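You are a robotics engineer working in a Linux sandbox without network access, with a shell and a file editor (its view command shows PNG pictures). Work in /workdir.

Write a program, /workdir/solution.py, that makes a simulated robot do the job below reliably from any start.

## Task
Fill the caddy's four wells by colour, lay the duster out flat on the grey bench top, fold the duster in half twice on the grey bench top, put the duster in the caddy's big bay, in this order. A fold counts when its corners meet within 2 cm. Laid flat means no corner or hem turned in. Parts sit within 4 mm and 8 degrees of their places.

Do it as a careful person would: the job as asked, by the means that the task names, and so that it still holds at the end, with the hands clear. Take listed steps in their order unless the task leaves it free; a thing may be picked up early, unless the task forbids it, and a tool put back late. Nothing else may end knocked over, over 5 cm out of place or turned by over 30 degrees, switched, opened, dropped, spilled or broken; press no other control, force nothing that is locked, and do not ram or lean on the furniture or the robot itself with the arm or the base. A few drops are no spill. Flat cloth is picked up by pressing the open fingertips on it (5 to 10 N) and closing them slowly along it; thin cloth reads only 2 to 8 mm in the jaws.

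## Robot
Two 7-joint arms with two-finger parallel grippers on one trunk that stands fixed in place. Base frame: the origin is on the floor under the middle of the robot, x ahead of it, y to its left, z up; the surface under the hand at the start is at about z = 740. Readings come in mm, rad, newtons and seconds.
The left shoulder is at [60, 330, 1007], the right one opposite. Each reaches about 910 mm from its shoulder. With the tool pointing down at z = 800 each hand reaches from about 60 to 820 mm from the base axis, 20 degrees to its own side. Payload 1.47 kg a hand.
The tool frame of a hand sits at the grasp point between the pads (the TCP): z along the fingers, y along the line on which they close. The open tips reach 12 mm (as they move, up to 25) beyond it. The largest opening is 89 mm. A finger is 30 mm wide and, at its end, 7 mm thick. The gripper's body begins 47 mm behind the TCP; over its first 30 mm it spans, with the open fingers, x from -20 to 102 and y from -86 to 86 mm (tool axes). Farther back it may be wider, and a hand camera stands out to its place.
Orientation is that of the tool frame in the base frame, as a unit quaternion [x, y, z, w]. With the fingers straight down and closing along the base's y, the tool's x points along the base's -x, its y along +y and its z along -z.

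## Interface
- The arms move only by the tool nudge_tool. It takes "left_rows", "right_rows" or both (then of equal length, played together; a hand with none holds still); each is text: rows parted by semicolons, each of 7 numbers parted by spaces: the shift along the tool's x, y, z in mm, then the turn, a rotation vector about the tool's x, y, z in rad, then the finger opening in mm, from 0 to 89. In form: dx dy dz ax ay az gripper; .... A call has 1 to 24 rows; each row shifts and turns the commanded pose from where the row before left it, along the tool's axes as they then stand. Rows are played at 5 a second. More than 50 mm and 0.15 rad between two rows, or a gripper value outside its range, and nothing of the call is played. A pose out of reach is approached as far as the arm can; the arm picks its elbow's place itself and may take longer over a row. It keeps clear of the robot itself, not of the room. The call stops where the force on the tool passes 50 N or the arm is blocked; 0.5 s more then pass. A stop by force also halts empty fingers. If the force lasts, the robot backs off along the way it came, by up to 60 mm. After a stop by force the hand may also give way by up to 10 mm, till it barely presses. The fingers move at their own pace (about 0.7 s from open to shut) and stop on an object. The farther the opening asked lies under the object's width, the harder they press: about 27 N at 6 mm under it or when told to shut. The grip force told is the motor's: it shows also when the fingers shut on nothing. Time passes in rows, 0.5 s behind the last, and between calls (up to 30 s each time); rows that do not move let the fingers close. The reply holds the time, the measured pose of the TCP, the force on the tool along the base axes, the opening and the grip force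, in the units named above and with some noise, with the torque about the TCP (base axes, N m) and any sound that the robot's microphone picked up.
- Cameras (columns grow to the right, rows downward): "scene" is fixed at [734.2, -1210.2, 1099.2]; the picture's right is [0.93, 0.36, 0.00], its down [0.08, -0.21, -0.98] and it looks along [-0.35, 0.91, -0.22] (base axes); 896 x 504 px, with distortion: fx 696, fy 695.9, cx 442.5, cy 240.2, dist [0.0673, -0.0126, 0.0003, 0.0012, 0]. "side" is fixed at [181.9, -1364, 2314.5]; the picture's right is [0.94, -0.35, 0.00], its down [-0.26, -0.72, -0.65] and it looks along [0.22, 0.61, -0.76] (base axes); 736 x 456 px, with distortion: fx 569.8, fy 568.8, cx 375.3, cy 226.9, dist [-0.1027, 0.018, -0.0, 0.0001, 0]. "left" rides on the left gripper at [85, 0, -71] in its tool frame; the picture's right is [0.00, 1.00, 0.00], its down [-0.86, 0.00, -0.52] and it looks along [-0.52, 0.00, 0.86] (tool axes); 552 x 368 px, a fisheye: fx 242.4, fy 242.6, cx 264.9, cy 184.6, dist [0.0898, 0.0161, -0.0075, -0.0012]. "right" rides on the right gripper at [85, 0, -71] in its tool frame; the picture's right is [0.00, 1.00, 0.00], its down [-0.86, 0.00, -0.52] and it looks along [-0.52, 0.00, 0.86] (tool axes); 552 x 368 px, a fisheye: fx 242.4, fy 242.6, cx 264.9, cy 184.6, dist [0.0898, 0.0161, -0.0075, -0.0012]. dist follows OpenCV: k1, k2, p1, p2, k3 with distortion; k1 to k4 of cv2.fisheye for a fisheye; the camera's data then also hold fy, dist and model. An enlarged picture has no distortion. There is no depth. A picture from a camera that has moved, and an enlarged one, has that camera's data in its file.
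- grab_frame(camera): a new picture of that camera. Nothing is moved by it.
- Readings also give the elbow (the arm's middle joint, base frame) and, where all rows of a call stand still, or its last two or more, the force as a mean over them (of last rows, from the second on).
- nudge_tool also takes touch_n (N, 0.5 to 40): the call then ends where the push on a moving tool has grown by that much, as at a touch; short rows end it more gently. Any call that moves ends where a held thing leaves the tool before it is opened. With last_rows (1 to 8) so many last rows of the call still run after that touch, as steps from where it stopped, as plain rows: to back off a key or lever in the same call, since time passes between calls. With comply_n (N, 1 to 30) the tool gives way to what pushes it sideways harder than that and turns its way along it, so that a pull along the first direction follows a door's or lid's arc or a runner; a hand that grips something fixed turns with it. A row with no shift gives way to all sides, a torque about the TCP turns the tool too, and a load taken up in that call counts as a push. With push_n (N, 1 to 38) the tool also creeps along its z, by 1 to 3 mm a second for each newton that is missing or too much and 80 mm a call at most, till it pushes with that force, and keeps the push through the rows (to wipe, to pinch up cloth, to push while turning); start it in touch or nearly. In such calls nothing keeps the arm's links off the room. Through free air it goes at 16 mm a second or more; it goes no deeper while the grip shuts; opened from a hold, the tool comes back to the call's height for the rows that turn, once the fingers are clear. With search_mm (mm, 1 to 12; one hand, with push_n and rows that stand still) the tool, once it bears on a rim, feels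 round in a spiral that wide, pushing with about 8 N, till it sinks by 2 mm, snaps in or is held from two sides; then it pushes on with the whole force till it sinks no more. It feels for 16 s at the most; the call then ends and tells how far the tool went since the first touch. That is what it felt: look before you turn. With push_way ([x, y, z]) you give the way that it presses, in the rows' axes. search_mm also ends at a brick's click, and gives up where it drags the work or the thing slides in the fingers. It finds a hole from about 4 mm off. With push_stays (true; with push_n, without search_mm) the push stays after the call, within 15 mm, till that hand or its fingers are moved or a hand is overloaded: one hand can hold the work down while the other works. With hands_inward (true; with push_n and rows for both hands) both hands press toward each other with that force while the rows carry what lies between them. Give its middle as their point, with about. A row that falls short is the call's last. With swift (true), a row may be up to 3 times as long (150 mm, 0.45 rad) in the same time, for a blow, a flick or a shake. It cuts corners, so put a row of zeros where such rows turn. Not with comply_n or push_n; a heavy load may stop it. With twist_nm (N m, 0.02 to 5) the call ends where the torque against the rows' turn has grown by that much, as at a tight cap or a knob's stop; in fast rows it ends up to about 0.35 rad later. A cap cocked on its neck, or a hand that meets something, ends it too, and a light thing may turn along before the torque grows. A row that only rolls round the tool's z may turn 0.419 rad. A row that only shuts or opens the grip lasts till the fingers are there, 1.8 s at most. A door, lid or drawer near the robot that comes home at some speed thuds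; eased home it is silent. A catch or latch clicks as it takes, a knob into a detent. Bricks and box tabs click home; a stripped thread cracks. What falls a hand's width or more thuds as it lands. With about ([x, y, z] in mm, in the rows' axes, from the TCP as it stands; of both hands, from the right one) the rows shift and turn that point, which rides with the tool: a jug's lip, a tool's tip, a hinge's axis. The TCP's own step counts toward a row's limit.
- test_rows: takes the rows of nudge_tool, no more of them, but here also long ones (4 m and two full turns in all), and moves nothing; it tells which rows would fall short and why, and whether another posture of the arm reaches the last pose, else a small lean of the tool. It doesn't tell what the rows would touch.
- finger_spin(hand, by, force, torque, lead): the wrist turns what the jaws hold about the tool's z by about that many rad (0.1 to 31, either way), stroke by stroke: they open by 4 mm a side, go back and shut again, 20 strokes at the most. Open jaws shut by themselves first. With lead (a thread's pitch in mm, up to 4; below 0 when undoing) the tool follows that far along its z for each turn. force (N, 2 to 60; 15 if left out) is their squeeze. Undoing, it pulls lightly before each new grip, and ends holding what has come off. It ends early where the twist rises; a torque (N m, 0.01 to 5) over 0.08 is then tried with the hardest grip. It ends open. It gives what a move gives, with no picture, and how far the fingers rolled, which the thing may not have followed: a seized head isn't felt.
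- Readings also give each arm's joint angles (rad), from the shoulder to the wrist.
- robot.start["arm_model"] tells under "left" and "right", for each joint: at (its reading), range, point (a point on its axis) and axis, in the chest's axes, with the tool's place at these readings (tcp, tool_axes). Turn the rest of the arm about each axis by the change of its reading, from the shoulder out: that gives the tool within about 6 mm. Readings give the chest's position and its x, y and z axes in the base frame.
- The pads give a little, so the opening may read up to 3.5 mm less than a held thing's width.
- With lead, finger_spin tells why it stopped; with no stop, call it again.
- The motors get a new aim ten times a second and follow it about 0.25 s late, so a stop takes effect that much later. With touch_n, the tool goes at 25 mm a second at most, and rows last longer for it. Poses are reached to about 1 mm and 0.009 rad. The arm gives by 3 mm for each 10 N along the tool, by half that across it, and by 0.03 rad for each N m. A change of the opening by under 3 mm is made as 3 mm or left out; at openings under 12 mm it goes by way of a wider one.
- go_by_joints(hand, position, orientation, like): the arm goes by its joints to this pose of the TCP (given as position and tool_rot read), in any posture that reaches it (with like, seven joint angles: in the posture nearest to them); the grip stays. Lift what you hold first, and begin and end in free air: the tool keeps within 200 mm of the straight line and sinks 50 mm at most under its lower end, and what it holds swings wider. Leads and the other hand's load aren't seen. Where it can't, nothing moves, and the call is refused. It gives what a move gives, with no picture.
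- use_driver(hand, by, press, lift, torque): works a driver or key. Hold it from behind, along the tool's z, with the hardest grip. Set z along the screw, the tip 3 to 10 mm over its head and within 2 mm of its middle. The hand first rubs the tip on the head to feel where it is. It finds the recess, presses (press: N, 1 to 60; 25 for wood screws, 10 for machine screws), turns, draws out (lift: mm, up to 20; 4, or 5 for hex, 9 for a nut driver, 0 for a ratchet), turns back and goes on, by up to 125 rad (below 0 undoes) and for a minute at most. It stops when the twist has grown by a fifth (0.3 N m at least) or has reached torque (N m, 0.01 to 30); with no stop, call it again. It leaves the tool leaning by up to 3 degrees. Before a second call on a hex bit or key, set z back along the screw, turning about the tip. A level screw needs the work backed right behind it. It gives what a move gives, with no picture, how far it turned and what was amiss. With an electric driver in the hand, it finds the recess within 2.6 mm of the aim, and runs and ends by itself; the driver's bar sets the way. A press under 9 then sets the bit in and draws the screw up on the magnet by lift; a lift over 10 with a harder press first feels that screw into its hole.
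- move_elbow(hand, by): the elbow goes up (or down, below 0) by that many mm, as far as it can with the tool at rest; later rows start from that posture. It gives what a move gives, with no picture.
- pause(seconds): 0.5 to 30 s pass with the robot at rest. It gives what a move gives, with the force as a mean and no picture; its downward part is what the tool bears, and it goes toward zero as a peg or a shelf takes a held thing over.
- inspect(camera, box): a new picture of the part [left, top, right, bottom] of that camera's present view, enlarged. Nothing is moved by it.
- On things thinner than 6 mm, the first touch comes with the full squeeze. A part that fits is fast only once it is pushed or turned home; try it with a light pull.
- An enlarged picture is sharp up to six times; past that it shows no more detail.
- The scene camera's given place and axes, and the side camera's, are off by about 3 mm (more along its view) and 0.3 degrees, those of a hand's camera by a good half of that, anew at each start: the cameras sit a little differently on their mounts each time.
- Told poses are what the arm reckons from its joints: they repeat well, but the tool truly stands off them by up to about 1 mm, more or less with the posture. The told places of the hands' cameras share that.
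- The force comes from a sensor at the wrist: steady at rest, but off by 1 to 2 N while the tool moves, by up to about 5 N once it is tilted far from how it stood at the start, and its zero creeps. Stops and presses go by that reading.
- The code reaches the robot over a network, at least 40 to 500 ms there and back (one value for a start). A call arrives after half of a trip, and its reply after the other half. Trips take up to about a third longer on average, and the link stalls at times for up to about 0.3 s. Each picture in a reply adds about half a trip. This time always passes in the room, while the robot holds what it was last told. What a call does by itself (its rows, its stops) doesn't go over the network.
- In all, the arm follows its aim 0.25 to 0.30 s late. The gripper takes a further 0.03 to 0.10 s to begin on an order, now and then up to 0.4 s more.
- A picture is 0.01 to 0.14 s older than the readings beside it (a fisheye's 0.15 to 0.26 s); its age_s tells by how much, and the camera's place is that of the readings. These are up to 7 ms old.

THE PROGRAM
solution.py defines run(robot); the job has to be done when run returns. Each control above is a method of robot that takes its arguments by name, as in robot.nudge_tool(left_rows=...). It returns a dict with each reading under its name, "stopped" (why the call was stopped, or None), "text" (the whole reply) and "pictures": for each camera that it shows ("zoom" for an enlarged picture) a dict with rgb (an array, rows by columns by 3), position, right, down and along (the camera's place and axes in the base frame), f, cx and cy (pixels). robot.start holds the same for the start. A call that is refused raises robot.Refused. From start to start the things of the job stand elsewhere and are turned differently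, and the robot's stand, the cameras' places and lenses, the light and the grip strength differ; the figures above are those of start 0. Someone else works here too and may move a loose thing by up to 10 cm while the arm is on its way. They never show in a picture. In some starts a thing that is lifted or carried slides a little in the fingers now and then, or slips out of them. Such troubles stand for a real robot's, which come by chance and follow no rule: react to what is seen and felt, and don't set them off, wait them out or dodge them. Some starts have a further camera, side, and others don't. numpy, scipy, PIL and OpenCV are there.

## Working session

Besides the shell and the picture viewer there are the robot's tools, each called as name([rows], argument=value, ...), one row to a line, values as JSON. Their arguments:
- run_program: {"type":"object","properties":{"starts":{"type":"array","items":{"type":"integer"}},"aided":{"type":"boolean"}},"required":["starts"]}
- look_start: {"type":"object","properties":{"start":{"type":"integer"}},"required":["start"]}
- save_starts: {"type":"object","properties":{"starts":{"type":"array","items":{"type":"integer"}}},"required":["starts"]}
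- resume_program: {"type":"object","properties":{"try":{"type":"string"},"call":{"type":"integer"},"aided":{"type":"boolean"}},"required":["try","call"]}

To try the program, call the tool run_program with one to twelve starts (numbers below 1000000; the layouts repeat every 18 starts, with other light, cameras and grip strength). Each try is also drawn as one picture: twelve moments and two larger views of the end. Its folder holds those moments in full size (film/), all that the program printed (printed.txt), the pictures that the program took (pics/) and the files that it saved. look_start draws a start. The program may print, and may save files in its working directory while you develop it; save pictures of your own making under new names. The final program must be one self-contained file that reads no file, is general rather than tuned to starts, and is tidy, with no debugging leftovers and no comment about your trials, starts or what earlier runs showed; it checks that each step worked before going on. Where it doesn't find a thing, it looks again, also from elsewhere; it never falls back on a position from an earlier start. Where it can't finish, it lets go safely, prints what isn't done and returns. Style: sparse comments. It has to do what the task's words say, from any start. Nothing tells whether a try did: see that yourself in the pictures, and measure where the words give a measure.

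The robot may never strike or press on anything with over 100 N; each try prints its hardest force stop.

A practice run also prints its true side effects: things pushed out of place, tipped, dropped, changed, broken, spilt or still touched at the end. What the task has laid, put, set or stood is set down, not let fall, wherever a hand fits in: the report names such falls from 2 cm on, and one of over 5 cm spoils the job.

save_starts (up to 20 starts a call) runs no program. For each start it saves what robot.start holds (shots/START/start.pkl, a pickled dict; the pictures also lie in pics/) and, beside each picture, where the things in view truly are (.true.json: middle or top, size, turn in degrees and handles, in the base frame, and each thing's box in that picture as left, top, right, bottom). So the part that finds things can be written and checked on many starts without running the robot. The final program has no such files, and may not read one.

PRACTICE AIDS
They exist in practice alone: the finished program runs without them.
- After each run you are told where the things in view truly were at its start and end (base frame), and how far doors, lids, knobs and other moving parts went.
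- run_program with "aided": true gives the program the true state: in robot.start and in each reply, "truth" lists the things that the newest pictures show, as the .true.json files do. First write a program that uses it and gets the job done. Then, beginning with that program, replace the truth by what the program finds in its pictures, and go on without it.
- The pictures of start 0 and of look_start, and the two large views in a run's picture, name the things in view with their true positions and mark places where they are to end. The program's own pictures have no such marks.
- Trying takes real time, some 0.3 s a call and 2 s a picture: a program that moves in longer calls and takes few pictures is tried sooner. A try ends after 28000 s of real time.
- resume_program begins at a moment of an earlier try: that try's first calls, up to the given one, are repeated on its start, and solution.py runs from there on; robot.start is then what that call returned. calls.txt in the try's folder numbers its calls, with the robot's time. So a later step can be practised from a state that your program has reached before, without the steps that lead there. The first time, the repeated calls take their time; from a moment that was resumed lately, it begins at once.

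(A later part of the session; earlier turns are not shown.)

View /workdir/v/a.png

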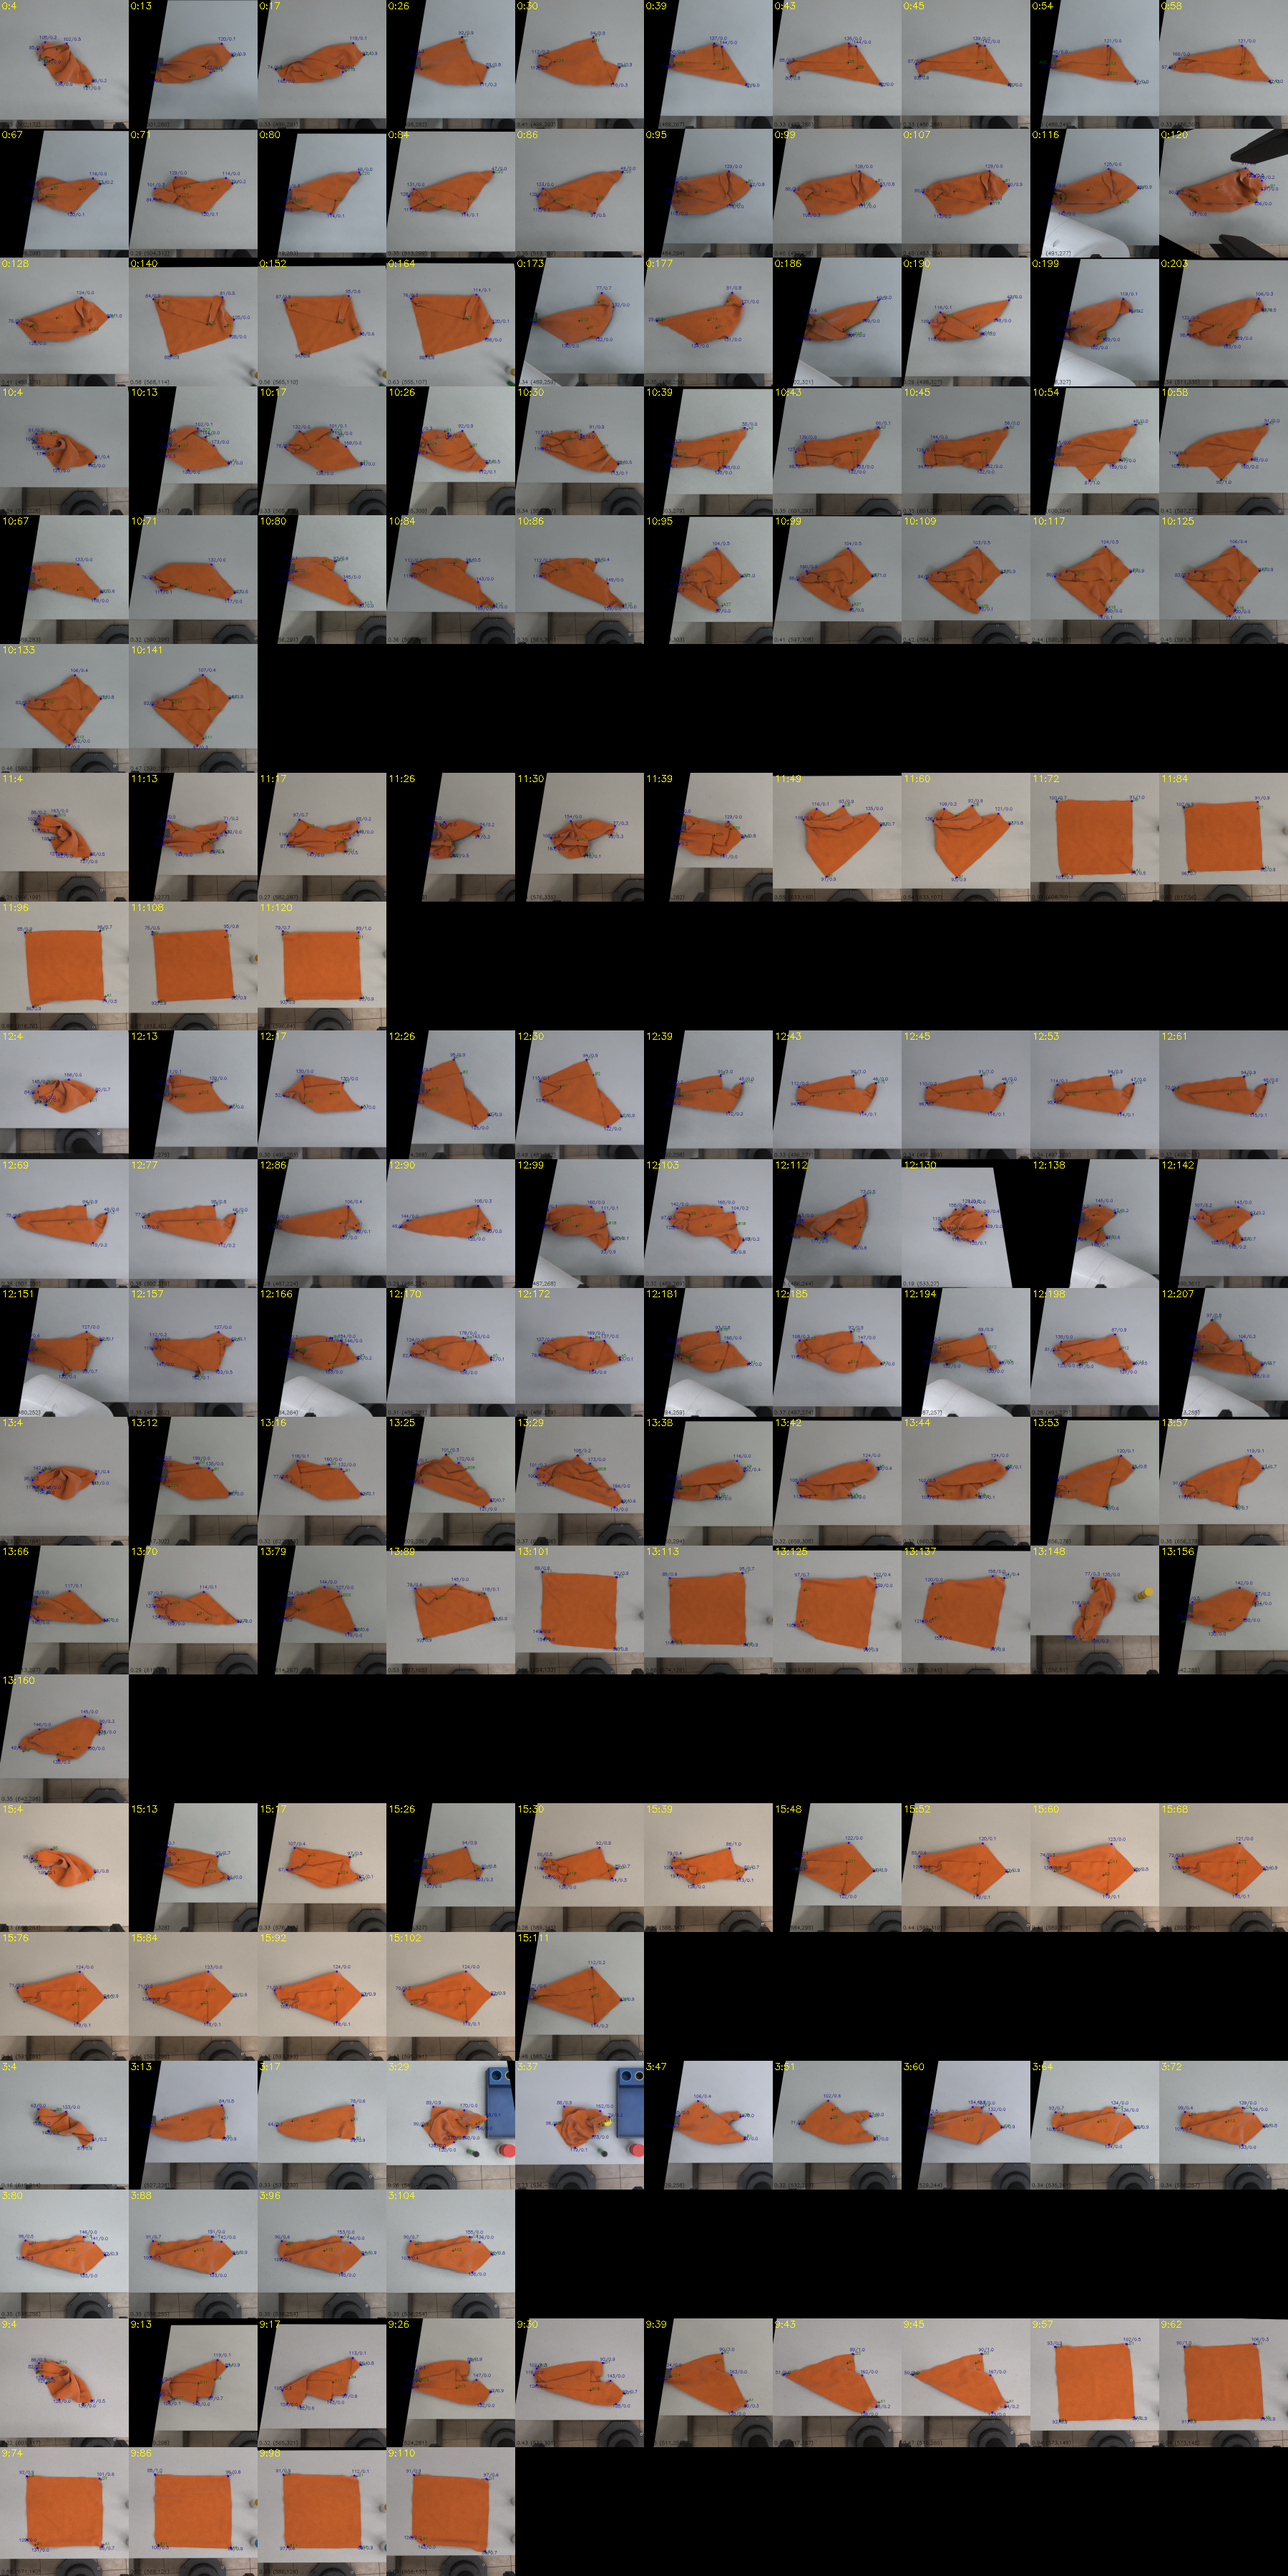

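```bash
cd /workdir/dev; wc -l *.py; cat a_core.py
```

```text
  317 a_core.py
  151 b_see.py
  134 base.py
  261 c_wells.py
   89 d_outline.py
  108 dbg.py
   23 e1.py
    9 e2.py
   19 e3.py
  403 e_cloth.py
   37 ex.py
   50 kin.py
   11 m1.py
   25 m2.py
   33 m3.py
   18 mont.py
    7 pk.py
   14 rows.py
   31 t1.py
   15 t2.py
    8 t3.py
   21 t4.py
   17 t5.py
   18 t6.py
    8 t7.py
   15 t_kin.py
   14 util.py
 1856 total
"""Fills the caddy's wells by colour, lays the duster out, folds it twice and puts it in the big bay."""
import itertools
import math

import cv2
import numpy as np
from scipy import ndimage, optimize
from scipy.spatial.transform import Rotation as Rot

HANDS = ('left', 'right')
SIDE = {'left': 1, 'right': -1}
BENCH = 740.0
UP = np.array([0.0, 0.0, 1.0])


class GiveUp(Exception):
    pass


# ---------------------------------------------------------------- geometry

def vec(*a):
    return np.array(a, float)


def at(xy, height):
    return vec(xy[0], xy[1], BENCH + height)


def norm(v):
    return float(np.linalg.norm(v))


def unit(v):
    return np.asarray(v, float) / (norm(v) + 1e-12)


def way(deg):
    return vec(math.cos(math.radians(deg)), math.sin(math.radians(deg)))


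def heading(v):
    return math.degrees(math.atan2(v[1], v[0]))


def wrap(deg, near=0.0, period=360.0):
    return (deg - near + period / 2) % period - period / 2 + near


def perp(v):
    return vec(-v[1], v[0])


def turn(axis, deg):
    return cv2.Rodrigues(unit(axis) * math.radians(deg))[0]


def rotvec(R):
    return Rot.from_matrix(R).as_rotvec()


def tool(yaw, lean=0.0, toward=None):
    """Fingers down with the camera side at the heading yaw, then leant so that they point toward a heading."""
    d = way(yaw if toward is None else toward)
    return turn(vec(d[1], -d[0], 0), lean) @ turn(UP, yaw) @ np.diag([1.0, -1.0, -1.0])


class Chain:
    """Kinematics of one arm, from the robot's own arm model."""

    def __init__(self, model, chest, axes):
        A = np.array(axes, float).T
        self.at = np.array(model['at'])
        self.lo, self.hi = np.array(model['range']).T
        self.points = np.array(model['point']) @ A.T + chest
        self.axes = np.array([unit(a) for a in np.array(model['axis']) @ A.T])
        self.tcp = A @ model['tcp'] + chest
        self.R = Rot.from_matrix(A @ np.array(model['tool_axes']).T).as_matrix()
        self.K = [np.cross(np.eye(3), a) for a in self.axes]
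        self.shoulder = self.points[0]
        self.span = self.longest()

    def forward(self, q):
        M, t = np.eye(3), np.zeros(3)
        P, W = np.empty((7, 3)), np.empty((7, 3))
        for i, d in enumerate(q - self.at):
            P[i], W[i] = M @ self.points[i] + t, M @ self.axes[i]
            M = M @ (np.eye(3) + math.sin(d) * self.K[i] + (1 - math.cos(d)) * self.K[i] @ self.K[i])
            t = P[i] - M @ self.points[i]
        return M @ self.tcp + t, M @ self.R, P, W

    def longest(self):
        P = self.points
        back = self.R.T @ (P[5] - self.tcp)
        self.wrist_back, self.wrist_side = -back[2], norm(back[:2])
        return norm(P[3] - P[0]) + norm(P[5] - P[3])

    def spare(self, p, R):
        """How many mm of reach the arm has left at this pose."""
        d = p - self.wrist_back * R[:, 2] - self.shoulder
        along = d @ R[:, 2]
        return self.span - math.hypot(along, norm(d - along * R[:, 2]) - self.wrist_side)

    def solve(self, p, R):
        """Joint angles with the elbow up, or None."""
        q = vec(heading(p - self.shoulder) * math.pi / 180 * np.sign(self.axes[0][2]), 0.3, 0, 2.0, 0, 0.6, 0)
        lo, hi = self.lo + 0.1, self.hi - 0.1
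        weights = vec(1, 1, 0.2, 1, 0.5, 1, 1)
        for _ in range(120):
            c, C, P, W = self.forward(q)
            e = np.r_[p - c, 250 * rotvec(R @ C.T)]
            if norm(e) < 0.5:
                return q
            J = np.vstack([np.cross(W, c - P).T, 250 * W.T]) * weights
            dq = weights * (J.T @ np.linalg.solve(J @ J.T + 40 * np.eye(6), e * min(1, 90 / norm(e))))
            q = np.clip(q + dq * min(1, 0.3 / (np.abs(dq).max() + 1e-9)), lo, hi)
        return None

    def bones(self, p, R):
        """Points along the forearm, the wrist and the gripper's body at a pose."""
        q = self.solve(p, R)
        if q is None:
            return None
        P = self.forward(q)[2]
        line = [P[3], P[4], P[5], p - self.wrist_back * R[:, 2], p - 70 * R[:, 2]]
        return np.vstack([np.linspace(a, b, 8) for a, b in zip(line, line[1:])] + [p + R @ (55, 0, -75)])


# ---------------------------------------------------------------- pictures

def project(cam, P):
    P = np.asarray(P, float) - cam['position']
    x, y, z = P @ cam['right'], P @ cam['down'], P @ cam['along']
    if cam.get('model') == 'fisheye':
        r = np.hypot(x, y) + 1e-9
        t = np.arctan2(r, z)
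        k = cam['dist']
        s = np.minimum(t, 1.5)
        s = t * (1 + s * s * (k[0] + s * s * (k[1] + s * s * (k[2] + s * s * k[3])))) / r
    else:
        s = 1 / np.maximum(z, 1e-3)
    return np.stack([cam['f'] * x * s + cam['cx'], cam.get('fy', cam['f']) * y * s + cam['cy']], -1)


def rays(cam, uv):
    uv = np.asarray(uv, float)
    x, y = (uv[..., 0] - cam['cx']) / cam['f'], (uv[..., 1] - cam['cy']) / cam.get('fy', cam['f'])
    z = np.ones_like(x)
    if cam.get('model') == 'fisheye':
        r = np.hypot(x, y) + 1e-9
        t = np.linspace(0, 1.5, 300)
        k = cam['dist']
        t = np.interp(r, t * (1 + t * t * (k[0] + t * t * (k[1] + t * t * (k[2] + t * t * k[3])))), t)
        x, y, z = x * np.sin(t) / r, y * np.sin(t) / r, np.cos(t)
    return x[..., None] * cam['right'] + y[..., None] * cam['down'] + z[..., None] * cam['along']


def on_level(cam, uv, height):
    d = rays(cam, uv)
    reach = (BENCH + height - cam['position'][2]) / np.minimum(d[..., 2], -1e-3)
    return (cam['position'] + d * reach[..., None])[..., :2]


class Plan:
    """A level grid over the bench: rows run along x, columns along y."""

    def __init__(self, middle, half, cell, height):
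        half = np.broadcast_to(half, 2)
        self.origin, self.cell = np.asarray(middle[:2], float) - half, cell
        self.shape = tuple(int(2 * h / cell) + 1 for h in half)
        self.xy = self.origin + cell * np.stack(np.indices(self.shape), -1)
        self.points = np.dstack([self.xy, np.full(self.shape, BENCH + height)])

    def take(self, cam, image):
        uv = project(cam, self.points).astype(np.float32)
        return cv2.remap(image.astype(np.float32), uv[..., 0], uv[..., 1], cv2.INTER_LINEAR)

    def read(self, image, xy):
        ij = (np.asarray(xy, float) - self.origin) / self.cell
        return ndimage.map_coordinates(image.astype(np.float32), np.moveaxis(ij, -1, 0), order=1)


HUES = {'red': (-16, 9, 0.42), 'orange': (8, 29, 0.48), 'yellow': (41, 64, 0.45), 'green': (100, 165, 0.33),
        'blue': (186, 209, 0.5), 'navy': (209, 240, 0.3)}


def grey_of(pic):
    """The colour that the bench's grey has in a wide picture."""
    px = pic['rgb'].reshape(-1, 3).astype(float)
    px = px[(px.min(1) > 0.8 * px.max(1)) & (px.max(1) > 70)]
    level = px.sum(1)
    return np.median(px[level >= np.percentile(level, 40)], 0)


def sort_colours(pic, grey):
    rgb = cv2.GaussianBlur(pic['rgb'].astype(np.float32), (0, 0), 0.6) / grey.astype(np.float32)
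    hue, sat, val = cv2.split(cv2.cvtColor(rgb, cv2.COLOR_RGB2HSV))
    hue = np.where(hue > 300, hue - 360, hue)
    pic['masks'] = {name: (hue >= a) & (hue < b) & (sat > s) & (val > 0.14) for name, (a, b, s) in HUES.items()}
    pic['masks']['dark'] = (val < 0.45) & (sat < 0.33)
    pic['masks']['pale'] = (val > 0.45) & (sat < 0.16)
    pic['hsv'] = hue, sat, val
    return pic


# ---------------------------------------------------------------- the robot

class Rig:
    """Motion and pictures in base coordinates."""

    def __init__(self, robot):
        self.robot = robot
        start = self.now = robot.start
        self.chain = {h: Chain(start['arm_model'][h], np.array(start['chest position']), start['chest axes'])
                      for h in HANDS}
        self.opening = {h: 89.0 for h in HANDS}
        self.grey, self.mount, self.first = {}, {}, {}
        for h in HANDS:
            pic = dict(start['pictures'][h])
            p, R = self.pose(h)
            self.grey[h] = grey_of(pic)
            self.mount[h] = [R.T @ (pic['position'] - p)] + [R.T @ pic[k] for k in ('right', 'down', 'along')]
            self.first[h] = sort_colours(pic, self.grey[h])

    def pose(self, h):
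        return np.array(self.now[h + '_position'], float), Rot.from_quat(self.now[h + '_tool_rot']).as_matrix()

    def width(self, h):
        return self.now[h + '_width']

    def force(self, h):
        return np.array(self.now.get(h + '_mean force', self.now[h + '_contact_force']), float)

    def nudge(self, paths, **options):
        """Plays rows of (place, axes, opening) for each hand. Returns why it stopped, if it did."""
        count = len(next(iter(paths.values())))
        last = {h: self.pose(h) for h in paths}
        for first in range(0, count, 24):
            rows = {}
            for h, path in paths.items():
                text = []
                for p, R, opening in path[first:first + 24]:
                    shift, spin = last[h][1].T @ (p - last[h][0]), rotvec(last[h][1].T @ R)
                    text.append('%.2f %.2f %.2f %.4f %.4f %.4f %.1f' % (*shift, *spin, opening))
                    last[h], self.opening[h] = (p, R), opening
                rows[h + '_rows'] = ';'.join(text)
            self.now = self.robot.nudge_tool(**rows, **options)
            if self.now['stopped']:
                return self.now['stopped']
        return None

    def move(self, legs, step=40.0, rest=1, **options):
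        """Straight legs for one hand or both. A leg ends at (place, axes, opening); None keeps a value."""
        legs = {h: v if isinstance(v, list) else [v] for h, v in legs.items()}
        here = {h: (*self.pose(h), self.opening[h]) for h in legs}
        paths = {h: [] for h in legs}
        for k in range(len(next(iter(legs.values())))):
            there = {h: tuple(old if new is None else new for new, old in itertools.zip_longest(legs[h][k], here[h]))
                     for h in legs}
            spin = {h: rotvec(here[h][1].T @ there[h][1]) for h in legs}
            n = max(math.ceil(max(norm(there[h][0] - here[h][0]) / step, norm(spin[h]) / 0.14, 1)) for h in legs)
            for h in legs:
                paths[h] += [(here[h][0] + (there[h][0] - here[h][0]) * i / n,
                              here[h][1] @ cv2.Rodrigues(spin[h] * i / n)[0], there[h][2]) for i in range(1, n + 1)]
            here = there
        return self.nudge({h: paths[h] + [here[h]] * rest for h in legs}, **options)

    def trim(self, h, p, R, within=0.35):
        for _ in range(3):
            q, Q = self.pose(h)
            if norm(q - p) < within and norm(rotvec(Q.T @ R)) < 0.005:
                break
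            self.move({h: (p, R)})

    def set_fingers(self, **openings):
        return self.nudge({h: [(*self.pose(h), w)] * 2 for h, w in openings.items()})

    def swing(self, h, p, R):
        """Goes through free air into an elbow-up posture."""
        q = self.chain[h].solve(p, R)
        like = {} if q is None else {'like': q.tolist()}
        try:
            self.now = self.robot.go_by_joints(hand=h, position=p.tolist(),
                                               orientation=Rot.from_matrix(R).as_quat().tolist(), **like)
        except self.robot.Refused:
            return False
        return True

    @staticmethod
    def parked(h):
        return at((400, SIDE[h] * 400), 330), tool(0, 18), 89

    def camera(self, h):
        p, R = self.pose(h)
        place, right, down, along = self.mount[h]
        return dict(self.first[h], position=p + R @ place, right=R @ right, down=R @ down, along=R @ along)

    def over(self, h, xy, height, R):
        """Where the tool has to be for its camera to stand over a place."""
        return at(xy - (R @ self.mount[h][0])[:2], height)

    def picture(self, h):
        return sort_colours(dict(self.robot.grab_frame(camera=h)['pictures'][h]), self.grey[h])

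    def close_up(self, h, points):
        """An enlarged picture that takes in these points."""
        cam = self.camera(h)
        size = np.array(cam['rgb'].shape[1::-1])
        uv = project(cam, points)
        lo = np.clip(uv.min(0), 0, size - 40)
        hi = np.clip(uv.max(0), lo + 40, size)
        reply = self.robot.inspect(camera=h, box=[int(v) for v in (*lo, *hi)])
        return sort_colours(dict(reply['pictures']['zoom']), self.grey[h])


def disc(xy, radius, *heights):
    return np.array([at(xy + radius * way(a), z) for z in heights for a in range(0, 360, 30)])
```

```bash
cd /workdir/dev; cat e_cloth.py
```

```text
# ---------------------------------------------------------------- holding the duster

FINGERTIP = vec(0, 0, 26)


class Hold:
    """Where and how a hand pinches. sweep is how far the hand moves while its fingers close."""

    def __init__(self, hand, xy, yaw, lean, opening, cost):
        self.hand, self.xy, self.yaw, self.lean, self.opening, self.cost = hand, xy, yaw, lean, opening, cost
        self.sweep = vec(0, 0)


class Hands:
    """Pinching, carrying and laying cloth with one hand or both."""

    def __init__(self, rig, bench):
        self.rig, self.bench = rig, bench
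        self.holds = []

    def pose(self, h, xy, height, yaw, lean=0.0, toward=None):
        """The pose with the fingertips at this place, leant outward as far as the reach needs."""
        chain = self.rig.chain[h]
        d = unit(xy - chain.shoulder[:2])
        for more in range(0, 60, 2):
            R = turn(vec(d[1], -d[0], 0), more) @ tool(yaw, lean, toward)
            p = at(xy, height + 14 * abs(R[2, 0]) + 8 * abs(R[2, 1])) - R @ FINGERTIP
            if chain.spare(p, R) > 17:
                break
        return p, R

    def options(self, h, spot, closing, opening, slack=0, spin=0.0):
        """Holds that close along about this direction. spot gives the place for a direction; spin is a turn to come."""
        chain, found = self.rig.chain[h], []
        for off in range(-slack, slack + 1, 15):
            xy = spot(way(heading(closing) + off))
            if xy is None:
                continue
            outward = heading(xy - chain.shoulder[:2])
            for flip in (90, -90):
                yaw = wrap(heading(closing) + off + flip, outward)
                twist = max(abs(yaw - outward), abs(yaw + spin - outward))
                for lean in range(0, 34 * (twist < 145), 3):
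                    R = tool(yaw, lean, yaw + 180 * (abs(yaw - outward) > 90))
                    p = at(xy, 14 * abs(R[2, 0])) - R @ FINGERTIP
                    if chain.spare(p, R) > 18 and self.bench.room(p + gripper_points(opening) @ R.T) > 6:
                        cost = 0.02 * lean + 0.006 * abs(off) + 0.002 * max(0, twist - 90)
                        found.append(Hold(h, xy, yaw, lean * (1 if abs(yaw - outward) <= 90 else -1), opening, cost))
                        break
        return found

    def choose(self, *options):
        """The cheapest choice of one hold per hand that the arms can take together."""
        choices = sorted(itertools.product(*options), key=lambda holds: sum(k.cost for k in holds))
        for holds in choices[:12]:
            bones = [self.rig.chain[k.hand].bones(*self.pose(k.hand, k.xy, 0, k.yaw, k.lean)) for k in holds]
            if all(b is not None for b in bones) and (
                    len(bones) == 1 or np.linalg.norm(bones[0][:, None] - bones[1], axis=2).min() > 155):
                return list(holds)
        return None

    def touch_down(self, holds):
        rig = self.rig
        low = {k.hand: self.pose(k.hand, k.xy, 0, k.yaw, k.lean) for k in holds}
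        high = {k.hand: 150 + 60 * (self.bench.from_caddy(k.xy) < 120) for k in holds}
        if rig.move({k.hand: [(*self.pose(k.hand, k.xy, high[k.hand], k.yaw, k.lean), k.opening),
                              (low[k.hand][0] + 20 * UP, low[k.hand][1])] for k in holds}, step=45):
            return False
        for k in holds:
            rig.move({k.hand: (low[k.hand][0] - 12 * UP,)}, step=4, touch_n=3, rest=0)
            log('touch', k.hand, k.xy, k.yaw, k.lean, rig.pose(k.hand)[0][2] - low[k.hand][0][2], rig.force(k.hand))
        return True

    def close(self, holds, force=7):
        rig = self.rig
        shares = np.r_[0, 0, np.linspace(0, 1, int(holds[0].opening / 4.2) + 1)[1:], 1, 1]
        paths = {}
        for k in holds:
            p, R = rig.pose(k.hand)
            paths[k.hand] = [(p + np.r_[k.sweep, 0] * s, R, k.opening * (1 - s)) for s in shares]
            k.xy = k.xy + k.sweep
        rig.nudge(paths, push_n=force)
        self.holds += holds
        log('pinched', [(rig.width(k.hand), rig.force(k.hand)) for k in holds])
        return self.all_held()

    def pinch(self, holds):
        return self.touch_down(holds) and self.close(holds)

    def all_held(self):
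        return all(self.rig.width(k.hand) > 0.9 for k in self.holds)

    def middle(self):
        return np.mean([k.xy for k in self.holds], 0)

    def carry(self, *stations, step=30.0, rest=1):
        """Takes the holds as one piece through stations of (middle, height[, turn, lean, toward])."""
        legs = {k.hand: [] for k in self.holds}
        for xy, height, *more in stations:
            spin, lean = (more[0], more[1:]) if more else (0, [])
            M, middle = turn(UP, spin)[:2, :2], self.middle()
            for k in self.holds:
                k.xy, k.yaw, k.sweep = xy + M @ (k.xy - middle), k.yaw + spin, M @ k.sweep
                legs[k.hand].append(self.pose(k.hand, k.xy, height, k.yaw, *lean))
        why = self.rig.move(legs, step=step, rest=rest)
        log('carried', why and why[:60], [self.rig.width(k.hand) for k in self.holds], [self.rig.force(k.hand) for k in self.holds])
        return not why and self.all_held()

    def stretch(self, by):
        middle = self.middle()
        for k in self.holds:
            k.xy = k.xy + by / 2 * unit(k.xy - middle)

    def let_go(self, iron=False):
        """Opens the fingers. With iron they press on the cloth meanwhile, which spreads the pleat out again."""
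        rig, paths = self.rig, {}
        if iron:
            opening = self.holds[0].opening
            shares = np.r_[0, 0, 0, np.linspace(13 / opening, 1.1, int(opening / 6)), 1.1]
            for k in self.holds:
                p, R = rig.pose(k.hand)
                paths[k.hand] = [(p - np.r_[k.sweep, 0] * s, R, k.opening * s) for s in shares]
            rig.nudge(paths, push_n=4)
            log('ironed', [(rig.force(k.hand), rig.pose(k.hand)[0][2]) for k in self.holds])
        else:
            rig.set_fingers(**{k.hand: 20 for k in self.holds})
        self.back_off([k.hand for k in self.holds])
        self.holds = []

    def back_off(self, hands):
        legs = {}
        for h in hands:
            p, R = self.rig.pose(h)
            tips = p + R @ FINGERTIP
            legs[h] = [(p - 30 * R[:, 2],), self.pose(h, tips[:2], max(160, tips[2] - BENCH), heading(R[:, 0]))]
        self.rig.move(legs, rest=0)

    def set_down(self, near):
        """After a failed move: lays down what is still held, and frees the hands."""
        rig = self.rig
        for k in self.holds:
            p, R = rig.pose(k.hand)
            k.xy, k.yaw = (p + R @ FINGERTIP)[:2], heading(R[:, 0])
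        height = min(rig.pose(k.hand)[0][2] for k in self.holds) - BENCH - FINGERTIP[2]
        empty = [k.hand for k in self.holds if rig.width(k.hand) <= 0.9]
        self.holds = [k for k in self.holds if k.hand not in empty]
        if empty:
            rig.set_fingers(**{h: 30 for h in empty})
            self.back_off(empty)
            rig.move({h: rig.parked(h) for h in empty}, rest=0)
        if self.holds:
            if height > 40:
                here = self.middle()
                self.carry((here, max(height, 400)), (near, 400), (near + (0, 60), 20))
            self.let_go()


# ---------------------------------------------------------------- laying out and folding

class Duster:
    def __init__(self, rig, bench):
        self.rig, self.bench, self.hands = rig, bench, Hands(rig, bench)
        self.place = vec(max(bench.front + DUSTER / 2 + 18, 520), max(bench.caddy_side + DUSTER / 2 + 75, 0))
        self.near = self.place
        self.outline = None

    def view(self, h, near, others):
        rig = self.rig
        R = tool(0, 18)
        p = rig.over(h, near - (50, 0), 370, R)
        while rig.chain[h].spare(p, R) < 20:
            p[:2] += 10 * unit(rig.chain[h].shoulder[:2] - p[:2])
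        rig.move({h: (p, R, 89), **others}, step=48, rest=2)
        return find_duster(rig.close_up(h, disc(near, 270, 0)), near)

    def look(self):
        """Finds the whole duster from above."""
        elsewhere = [self.place + d for d in ((0, 300), (0, -300), (100, 0))]
        for _ in range(6):
            h = 'left' if self.near[1] > -80 else 'right'
            other = HANDS[h == 'left']
            self.outline, whole = self.view(h, self.near, {other: self.rig.parked(other)})
            if self.outline is not None:
                self.near = self.outline.middle
                if whole:
                    show(self.outline)
                    return self.outline
            elif elsewhere:
                self.near = elsewhere.pop(0)
        raise GiveUp('the duster was not found')

    def spot_by(self, xy, along, inward, opening):
        """Gives, for a closing direction, the place nearest to a point of the rim with both fingers on cloth."""
        steps = sorted(itertools.product(range(0, 70, 2), range(0, 46, 2)), key=lambda s: math.hypot(s[0], 1.3 * s[1]))
        places = xy + np.array(steps) @ np.array([along, inward])

        def spot(closing):
            feet = [a * (opening / 2 + 3) * closing + b * 12 * perp(closing) for a in (-1, 1) for b in (-1, 1)]
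            good = np.all([self.outline.covers(places + f) for f in feet], 0)
            return places[good.argmax()] if good.any() else None
        return spot

    def hem_holds(self, a, b):
        along = unit(b.xy - a.xy)
        spots = [self.spot_by(t.xy, d, perp(along), 32) for t, d in ((a, along), (b, -along))]
        options = []
        for order in (HANDS, HANDS[::-1]):
            spin = wrap(90 - heading((a.xy - b.xy) * SIDE[order[0]]))
            holds = abs(spin) < 110 and self.hands.choose(
                *[self.hands.options(h, spot, perp(along), 32, 90, spin) for h, spot in zip(order, spots)])
            if holds:
                for k, d in zip(holds, (along, -along)):
                    closing = way(k.yaw + 90)
                    k.sweep = 15 * (closing @ d) * closing
                options.append((sum(k.cost for k in holds) + 0.003 * abs(spin), holds))
        return min(options, key=lambda o: o[0], default=None)

    def best_hem(self):
        """The edge that is most likely a whole hem, with a hold at each of its corners."""
        o, options = self.outline, []
        for a, b in itertools.permutations(o.tips, 2):
            length, along = norm(b.xy - a.xy), unit(b.xy - a.xy)
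            sag = cross(along, o.between(a, b) - a.xy)
            if not 235 < length < DUSTER + 18 or sag.min() < -20 or sag.max() > 40:
                continue
            worth = a.square + b.square + a.square * b.square - 0.01 * abs(length - DUSTER + 3) - 0.01 * abs(sag).max()
            plan = self.hem_holds(a, b) if worth > 0.25 else None
            log('  hem', a.xy, b.xy, length, a.square, b.square, abs(sag).max(), worth, plan and plan[0])
            if plan:
                options.append((worth - 0.4 * plan[0], plan[1], perp(along), length))
        return max(options, key=lambda v: v[0])[1:] if options else None

    def raise_pair(self, body, middle, height):
        """Lifts both holds and turns them to face the robot. Returns the way along x in which the duster lay."""
        left, right = sorted(self.hands.holds, key=lambda k: k.hand)
        here, spin = self.hands.middle(), wrap(90 - heading(left.xy - right.xy))
        lifted = self.hands.carry((here + 30 * body, 90), (here + 90 * body, height), (middle, height, spin))
        return lifted and np.sign((turn(UP, spin)[:2, :2] @ body)[0])

    def spread(self, holds, body, length):
        """Lifts a hem by its corners and trails the duster out flat under it."""
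        hands = self.hands
        trail = hands.pinch(holds) and self.raise_pair(body, self.place, 310)
        if not trail:
            return False
        hands.stretch(np.clip(DUSTER - 2 - length, 0, 25))
        back = vec(trail, 0)
        end = self.place - (DUSTER / 2 - 20) * back
        if not hands.carry((end + 330 * back, 290), rest=2):
            return False
        snap('hang', holds)
        if not hands.carry((end + 280 * back, 215), (end + 60 * back, 25), (end, 3), step=24):
            return False
        hands.let_go(iron=True)
        self.near = self.place
        return True

    def best_tip(self, trailing):
        """A hold for the left hand at the likeliest corner."""
        o, options = self.outline, []
        for tip in o.tips:
            worth = 0.6 * tip.square + 0.002 * norm(tip.xy - o.middle) + 0.2 * (tip.angle < 105)
            if trailing is not None:
                worth -= 0.006 * norm(tip.xy - trailing)
            spot = self.spot_by(tip.xy, tip.inward, perp(tip.inward), 28)
            for h in HANDS:
                for hold in self.hands.choose(self.hands.options(h, spot, perp(tip.inward), 28, 45)) or []:
                    options.append((worth - 0.3 * hold.cost - 2 * (h == 'right'), hold, tip))
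        if not options:
            raise GiveUp('the duster is out of reach')
        return max(options, key=lambda v: v[0])[1:]

    def trail(self, hold, tip):
        """Lets the duster hang from one hold and trails it out to the left, which brings a corner out behind it."""
        hands = self.hands
        start = vec(self.place[0] - 30, max(self.place[1] - 170, -70))
        if not hands.pinch([hold]):
            return None
        spin = min((s - heading(tip.inward) for s in range(-450, 451, 180)), key=lambda s: abs(s) + 2 * abs(hold.yaw + s + 20))
        if not hands.carry((hold.xy + 40 * tip.inward, 200), (hold.xy + 60 * tip.inward, 425), (start, 425, spin), rest=3):
            return None
        if hold.hand == 'right':
            return None
        snap('hang', [hold])
        if not hands.carry((start + (0, 70), 340), (start + (0, 400), 50), (start + (0, 470), 12)):
            return None
        return start + (0, 60)

    def unfurl(self):
        """Holds one corner and a hem beside the opposite corner, and lays the duster out from these two."""
        hands, trailing = self.hands, None
        for attempt in range(3):
            hold, tip = self.best_tip(trailing)
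            trailing = self.trail(hold, tip)
            if trailing is None:
                return False
            self.near = trailing + (0, 200)
            self.outline, _ = self.view('right', trailing + (0, 90), {})
            if self.outline is None or not self.outline.tips:
                return False
            show(self.outline)
            tip = max(self.outline.tips, key=lambda t: norm(t.xy - hold.xy) + 30 * t.square)
            run, along = max(tip.runs, key=lambda r: r[0])
            log('trailed', norm(tip.xy - hold.xy), tip.square, [r[0] for r in tip.runs], self.rig.width('left'), truth='duster')
            if tip.square > 0.4 and run > 60 and (norm(tip.xy - hold.xy) > 365 or attempt == 2):
                break
            hands.let_go()
            self.look()
            trailing = tip.xy
        else:
            return True
        inward = perp(along) * np.sign(perp(along) @ tip.inward)
        xy = tip.xy + min(run - 10, 130) * along
        second = hands.choose(hands.options('right', self.spot_by(xy, -along, inward, 32), perp(hold.xy - xy), 32, 45))
        if not second or not hands.pinch(second):
            return False
        end = self.place + (100, 45)
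        if not self.raise_pair(vec(-0.3, 0), end - (320, 0), 290):
            return False
        snap('hang', hands.holds)
        if not hands.carry((end - (270, 0), 215), (end - (60, 0), 30), (end, 8), step=24):
            return False
        hands.let_go()
        self.near = end - (100, 0)
        return True

    def is_flat(self):
        o = self.outline
        tips = [min(o.tips, key=lambda t: norm(t.xy - c)) for c in o.box()] if o.tips else []
        edges = [norm(side[0] - side[-1]) for side in o.sides()]
        log('flat?', o.share, edges, [(round(t.angle), round(t.blunt)) for t in tips], truth='duster')
        return o.share > 0.935 and min(edges) > DUSTER - 16 and all(t.blunt < 7 and abs(t.angle - 90) < 18 for t in tips)

    def lay_flat(self):
        best, stalls = 0.0, 0
        for _ in range(8):
            o = self.look()
            if self.is_flat():
                return True
            stalls = stalls + 1 if o.share < min(best + 0.05, 0.85) else 0
            best = max(best, o.share)
            hem = self.best_hem() if o.share > 0.38 and stalls < 2 else None
            if not hem:
                best, stalls = 0.0, 0
            if not (self.spread(*hem) if hem else self.unfurl()) and self.hands.holds:
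                self.hands.set_down(self.place)
        return False

    def crease(self, across):
        """The line that halves the duster: its middle, its direction, and its length."""
        lines = [fit_line(side[len(side) // 8:-len(side) // 8]) for side in self.outline.sides()]
        i = max(range(4), key=lambda i: perp(lines[i][1]) @ across)
        (a, da), (b, db), (c, dc), (d, dd) = lines[i:] + lines[:i]
        along = unit(da - dc)
        ends = [m + e * cross(along, (a + c) / 2 - m) / cross(along, e) for m, e in ((d, dd), (b, db))]
        return (ends[0] + ends[1]) / 2, along, norm(ends[1] - ends[0])

    def fold(self, holds, toward, end):
        """Lifts the duster by its crease, so that the halves hang together, and lays both down the same way."""
        hands = self.hands
        if not holds or not hands.touch_down(holds) or not hands.close(holds):
            return False
        middle = hands.middle()
        spin = wrap(heading(toward) - holds[0].yaw - 90, 0, 180)
        if not hands.carry((middle, 160), (end - 190 * toward, 160, spin), step=22, rest=2):
            return False
        lean = 0, 35, heading(-toward)
        if not hands.carry((end - 150 * toward, 115), (end - 40 * toward, 25, *lean), (end, 4, *lean), step=15):
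            return False
        hands.let_go()
        self.near = end - 65 * toward
        return True

    def fold_first(self):
        middle, along, length = self.crease(vec(1, 0))
        along = along * np.sign(along[1])
        holds = self.hands.choose(*[
            self.hands.options(h, lambda _: middle + SIDE[h] * (length / 2 - 20) * along, perp(along), 36) for h in HANDS])
        return self.fold(holds, vec(-1, 0), self.place - (90, 0))

    def fold_second(self):
        middle, along, _ = self.crease(vec(0, 1))
        holds = self.hands.choose(self.hands.options('left', lambda _: middle, perp(along), 44))
        return self.fold(holds, vec(0, 1), vec(middle[0], self.place[1] + 20))

    def stow(self):
        hands, bay, ahead = self.hands, self.bench.bay, self.bench.ahead
        middle, along, _ = self.crease(vec(0, 1))
        body = perp(along) * -np.sign(perp(along)[1])
        spin = wrap(heading(ahead) - heading(body))
        holds = hands.choose(hands.options('right', lambda _: middle - 33 * body, body, 68, 0, spin))
        if not holds or not hands.touch_down(holds) or not hands.close(holds, force=9):
            return False
        if not hands.carry((middle, 80), (middle + 10 * body, 240), (bay + 40 * ahead, 240, spin),
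                           (bay + 60 * ahead, 125), step=35, rest=2):
            return False
        if not hands.carry((bay + 45 * ahead, 85), (bay - 5 * ahead, 28), (bay - 33 * ahead, 12), step=12):
            return False
        hands.let_go(iron=True)
        self.near = bay
        return True
```

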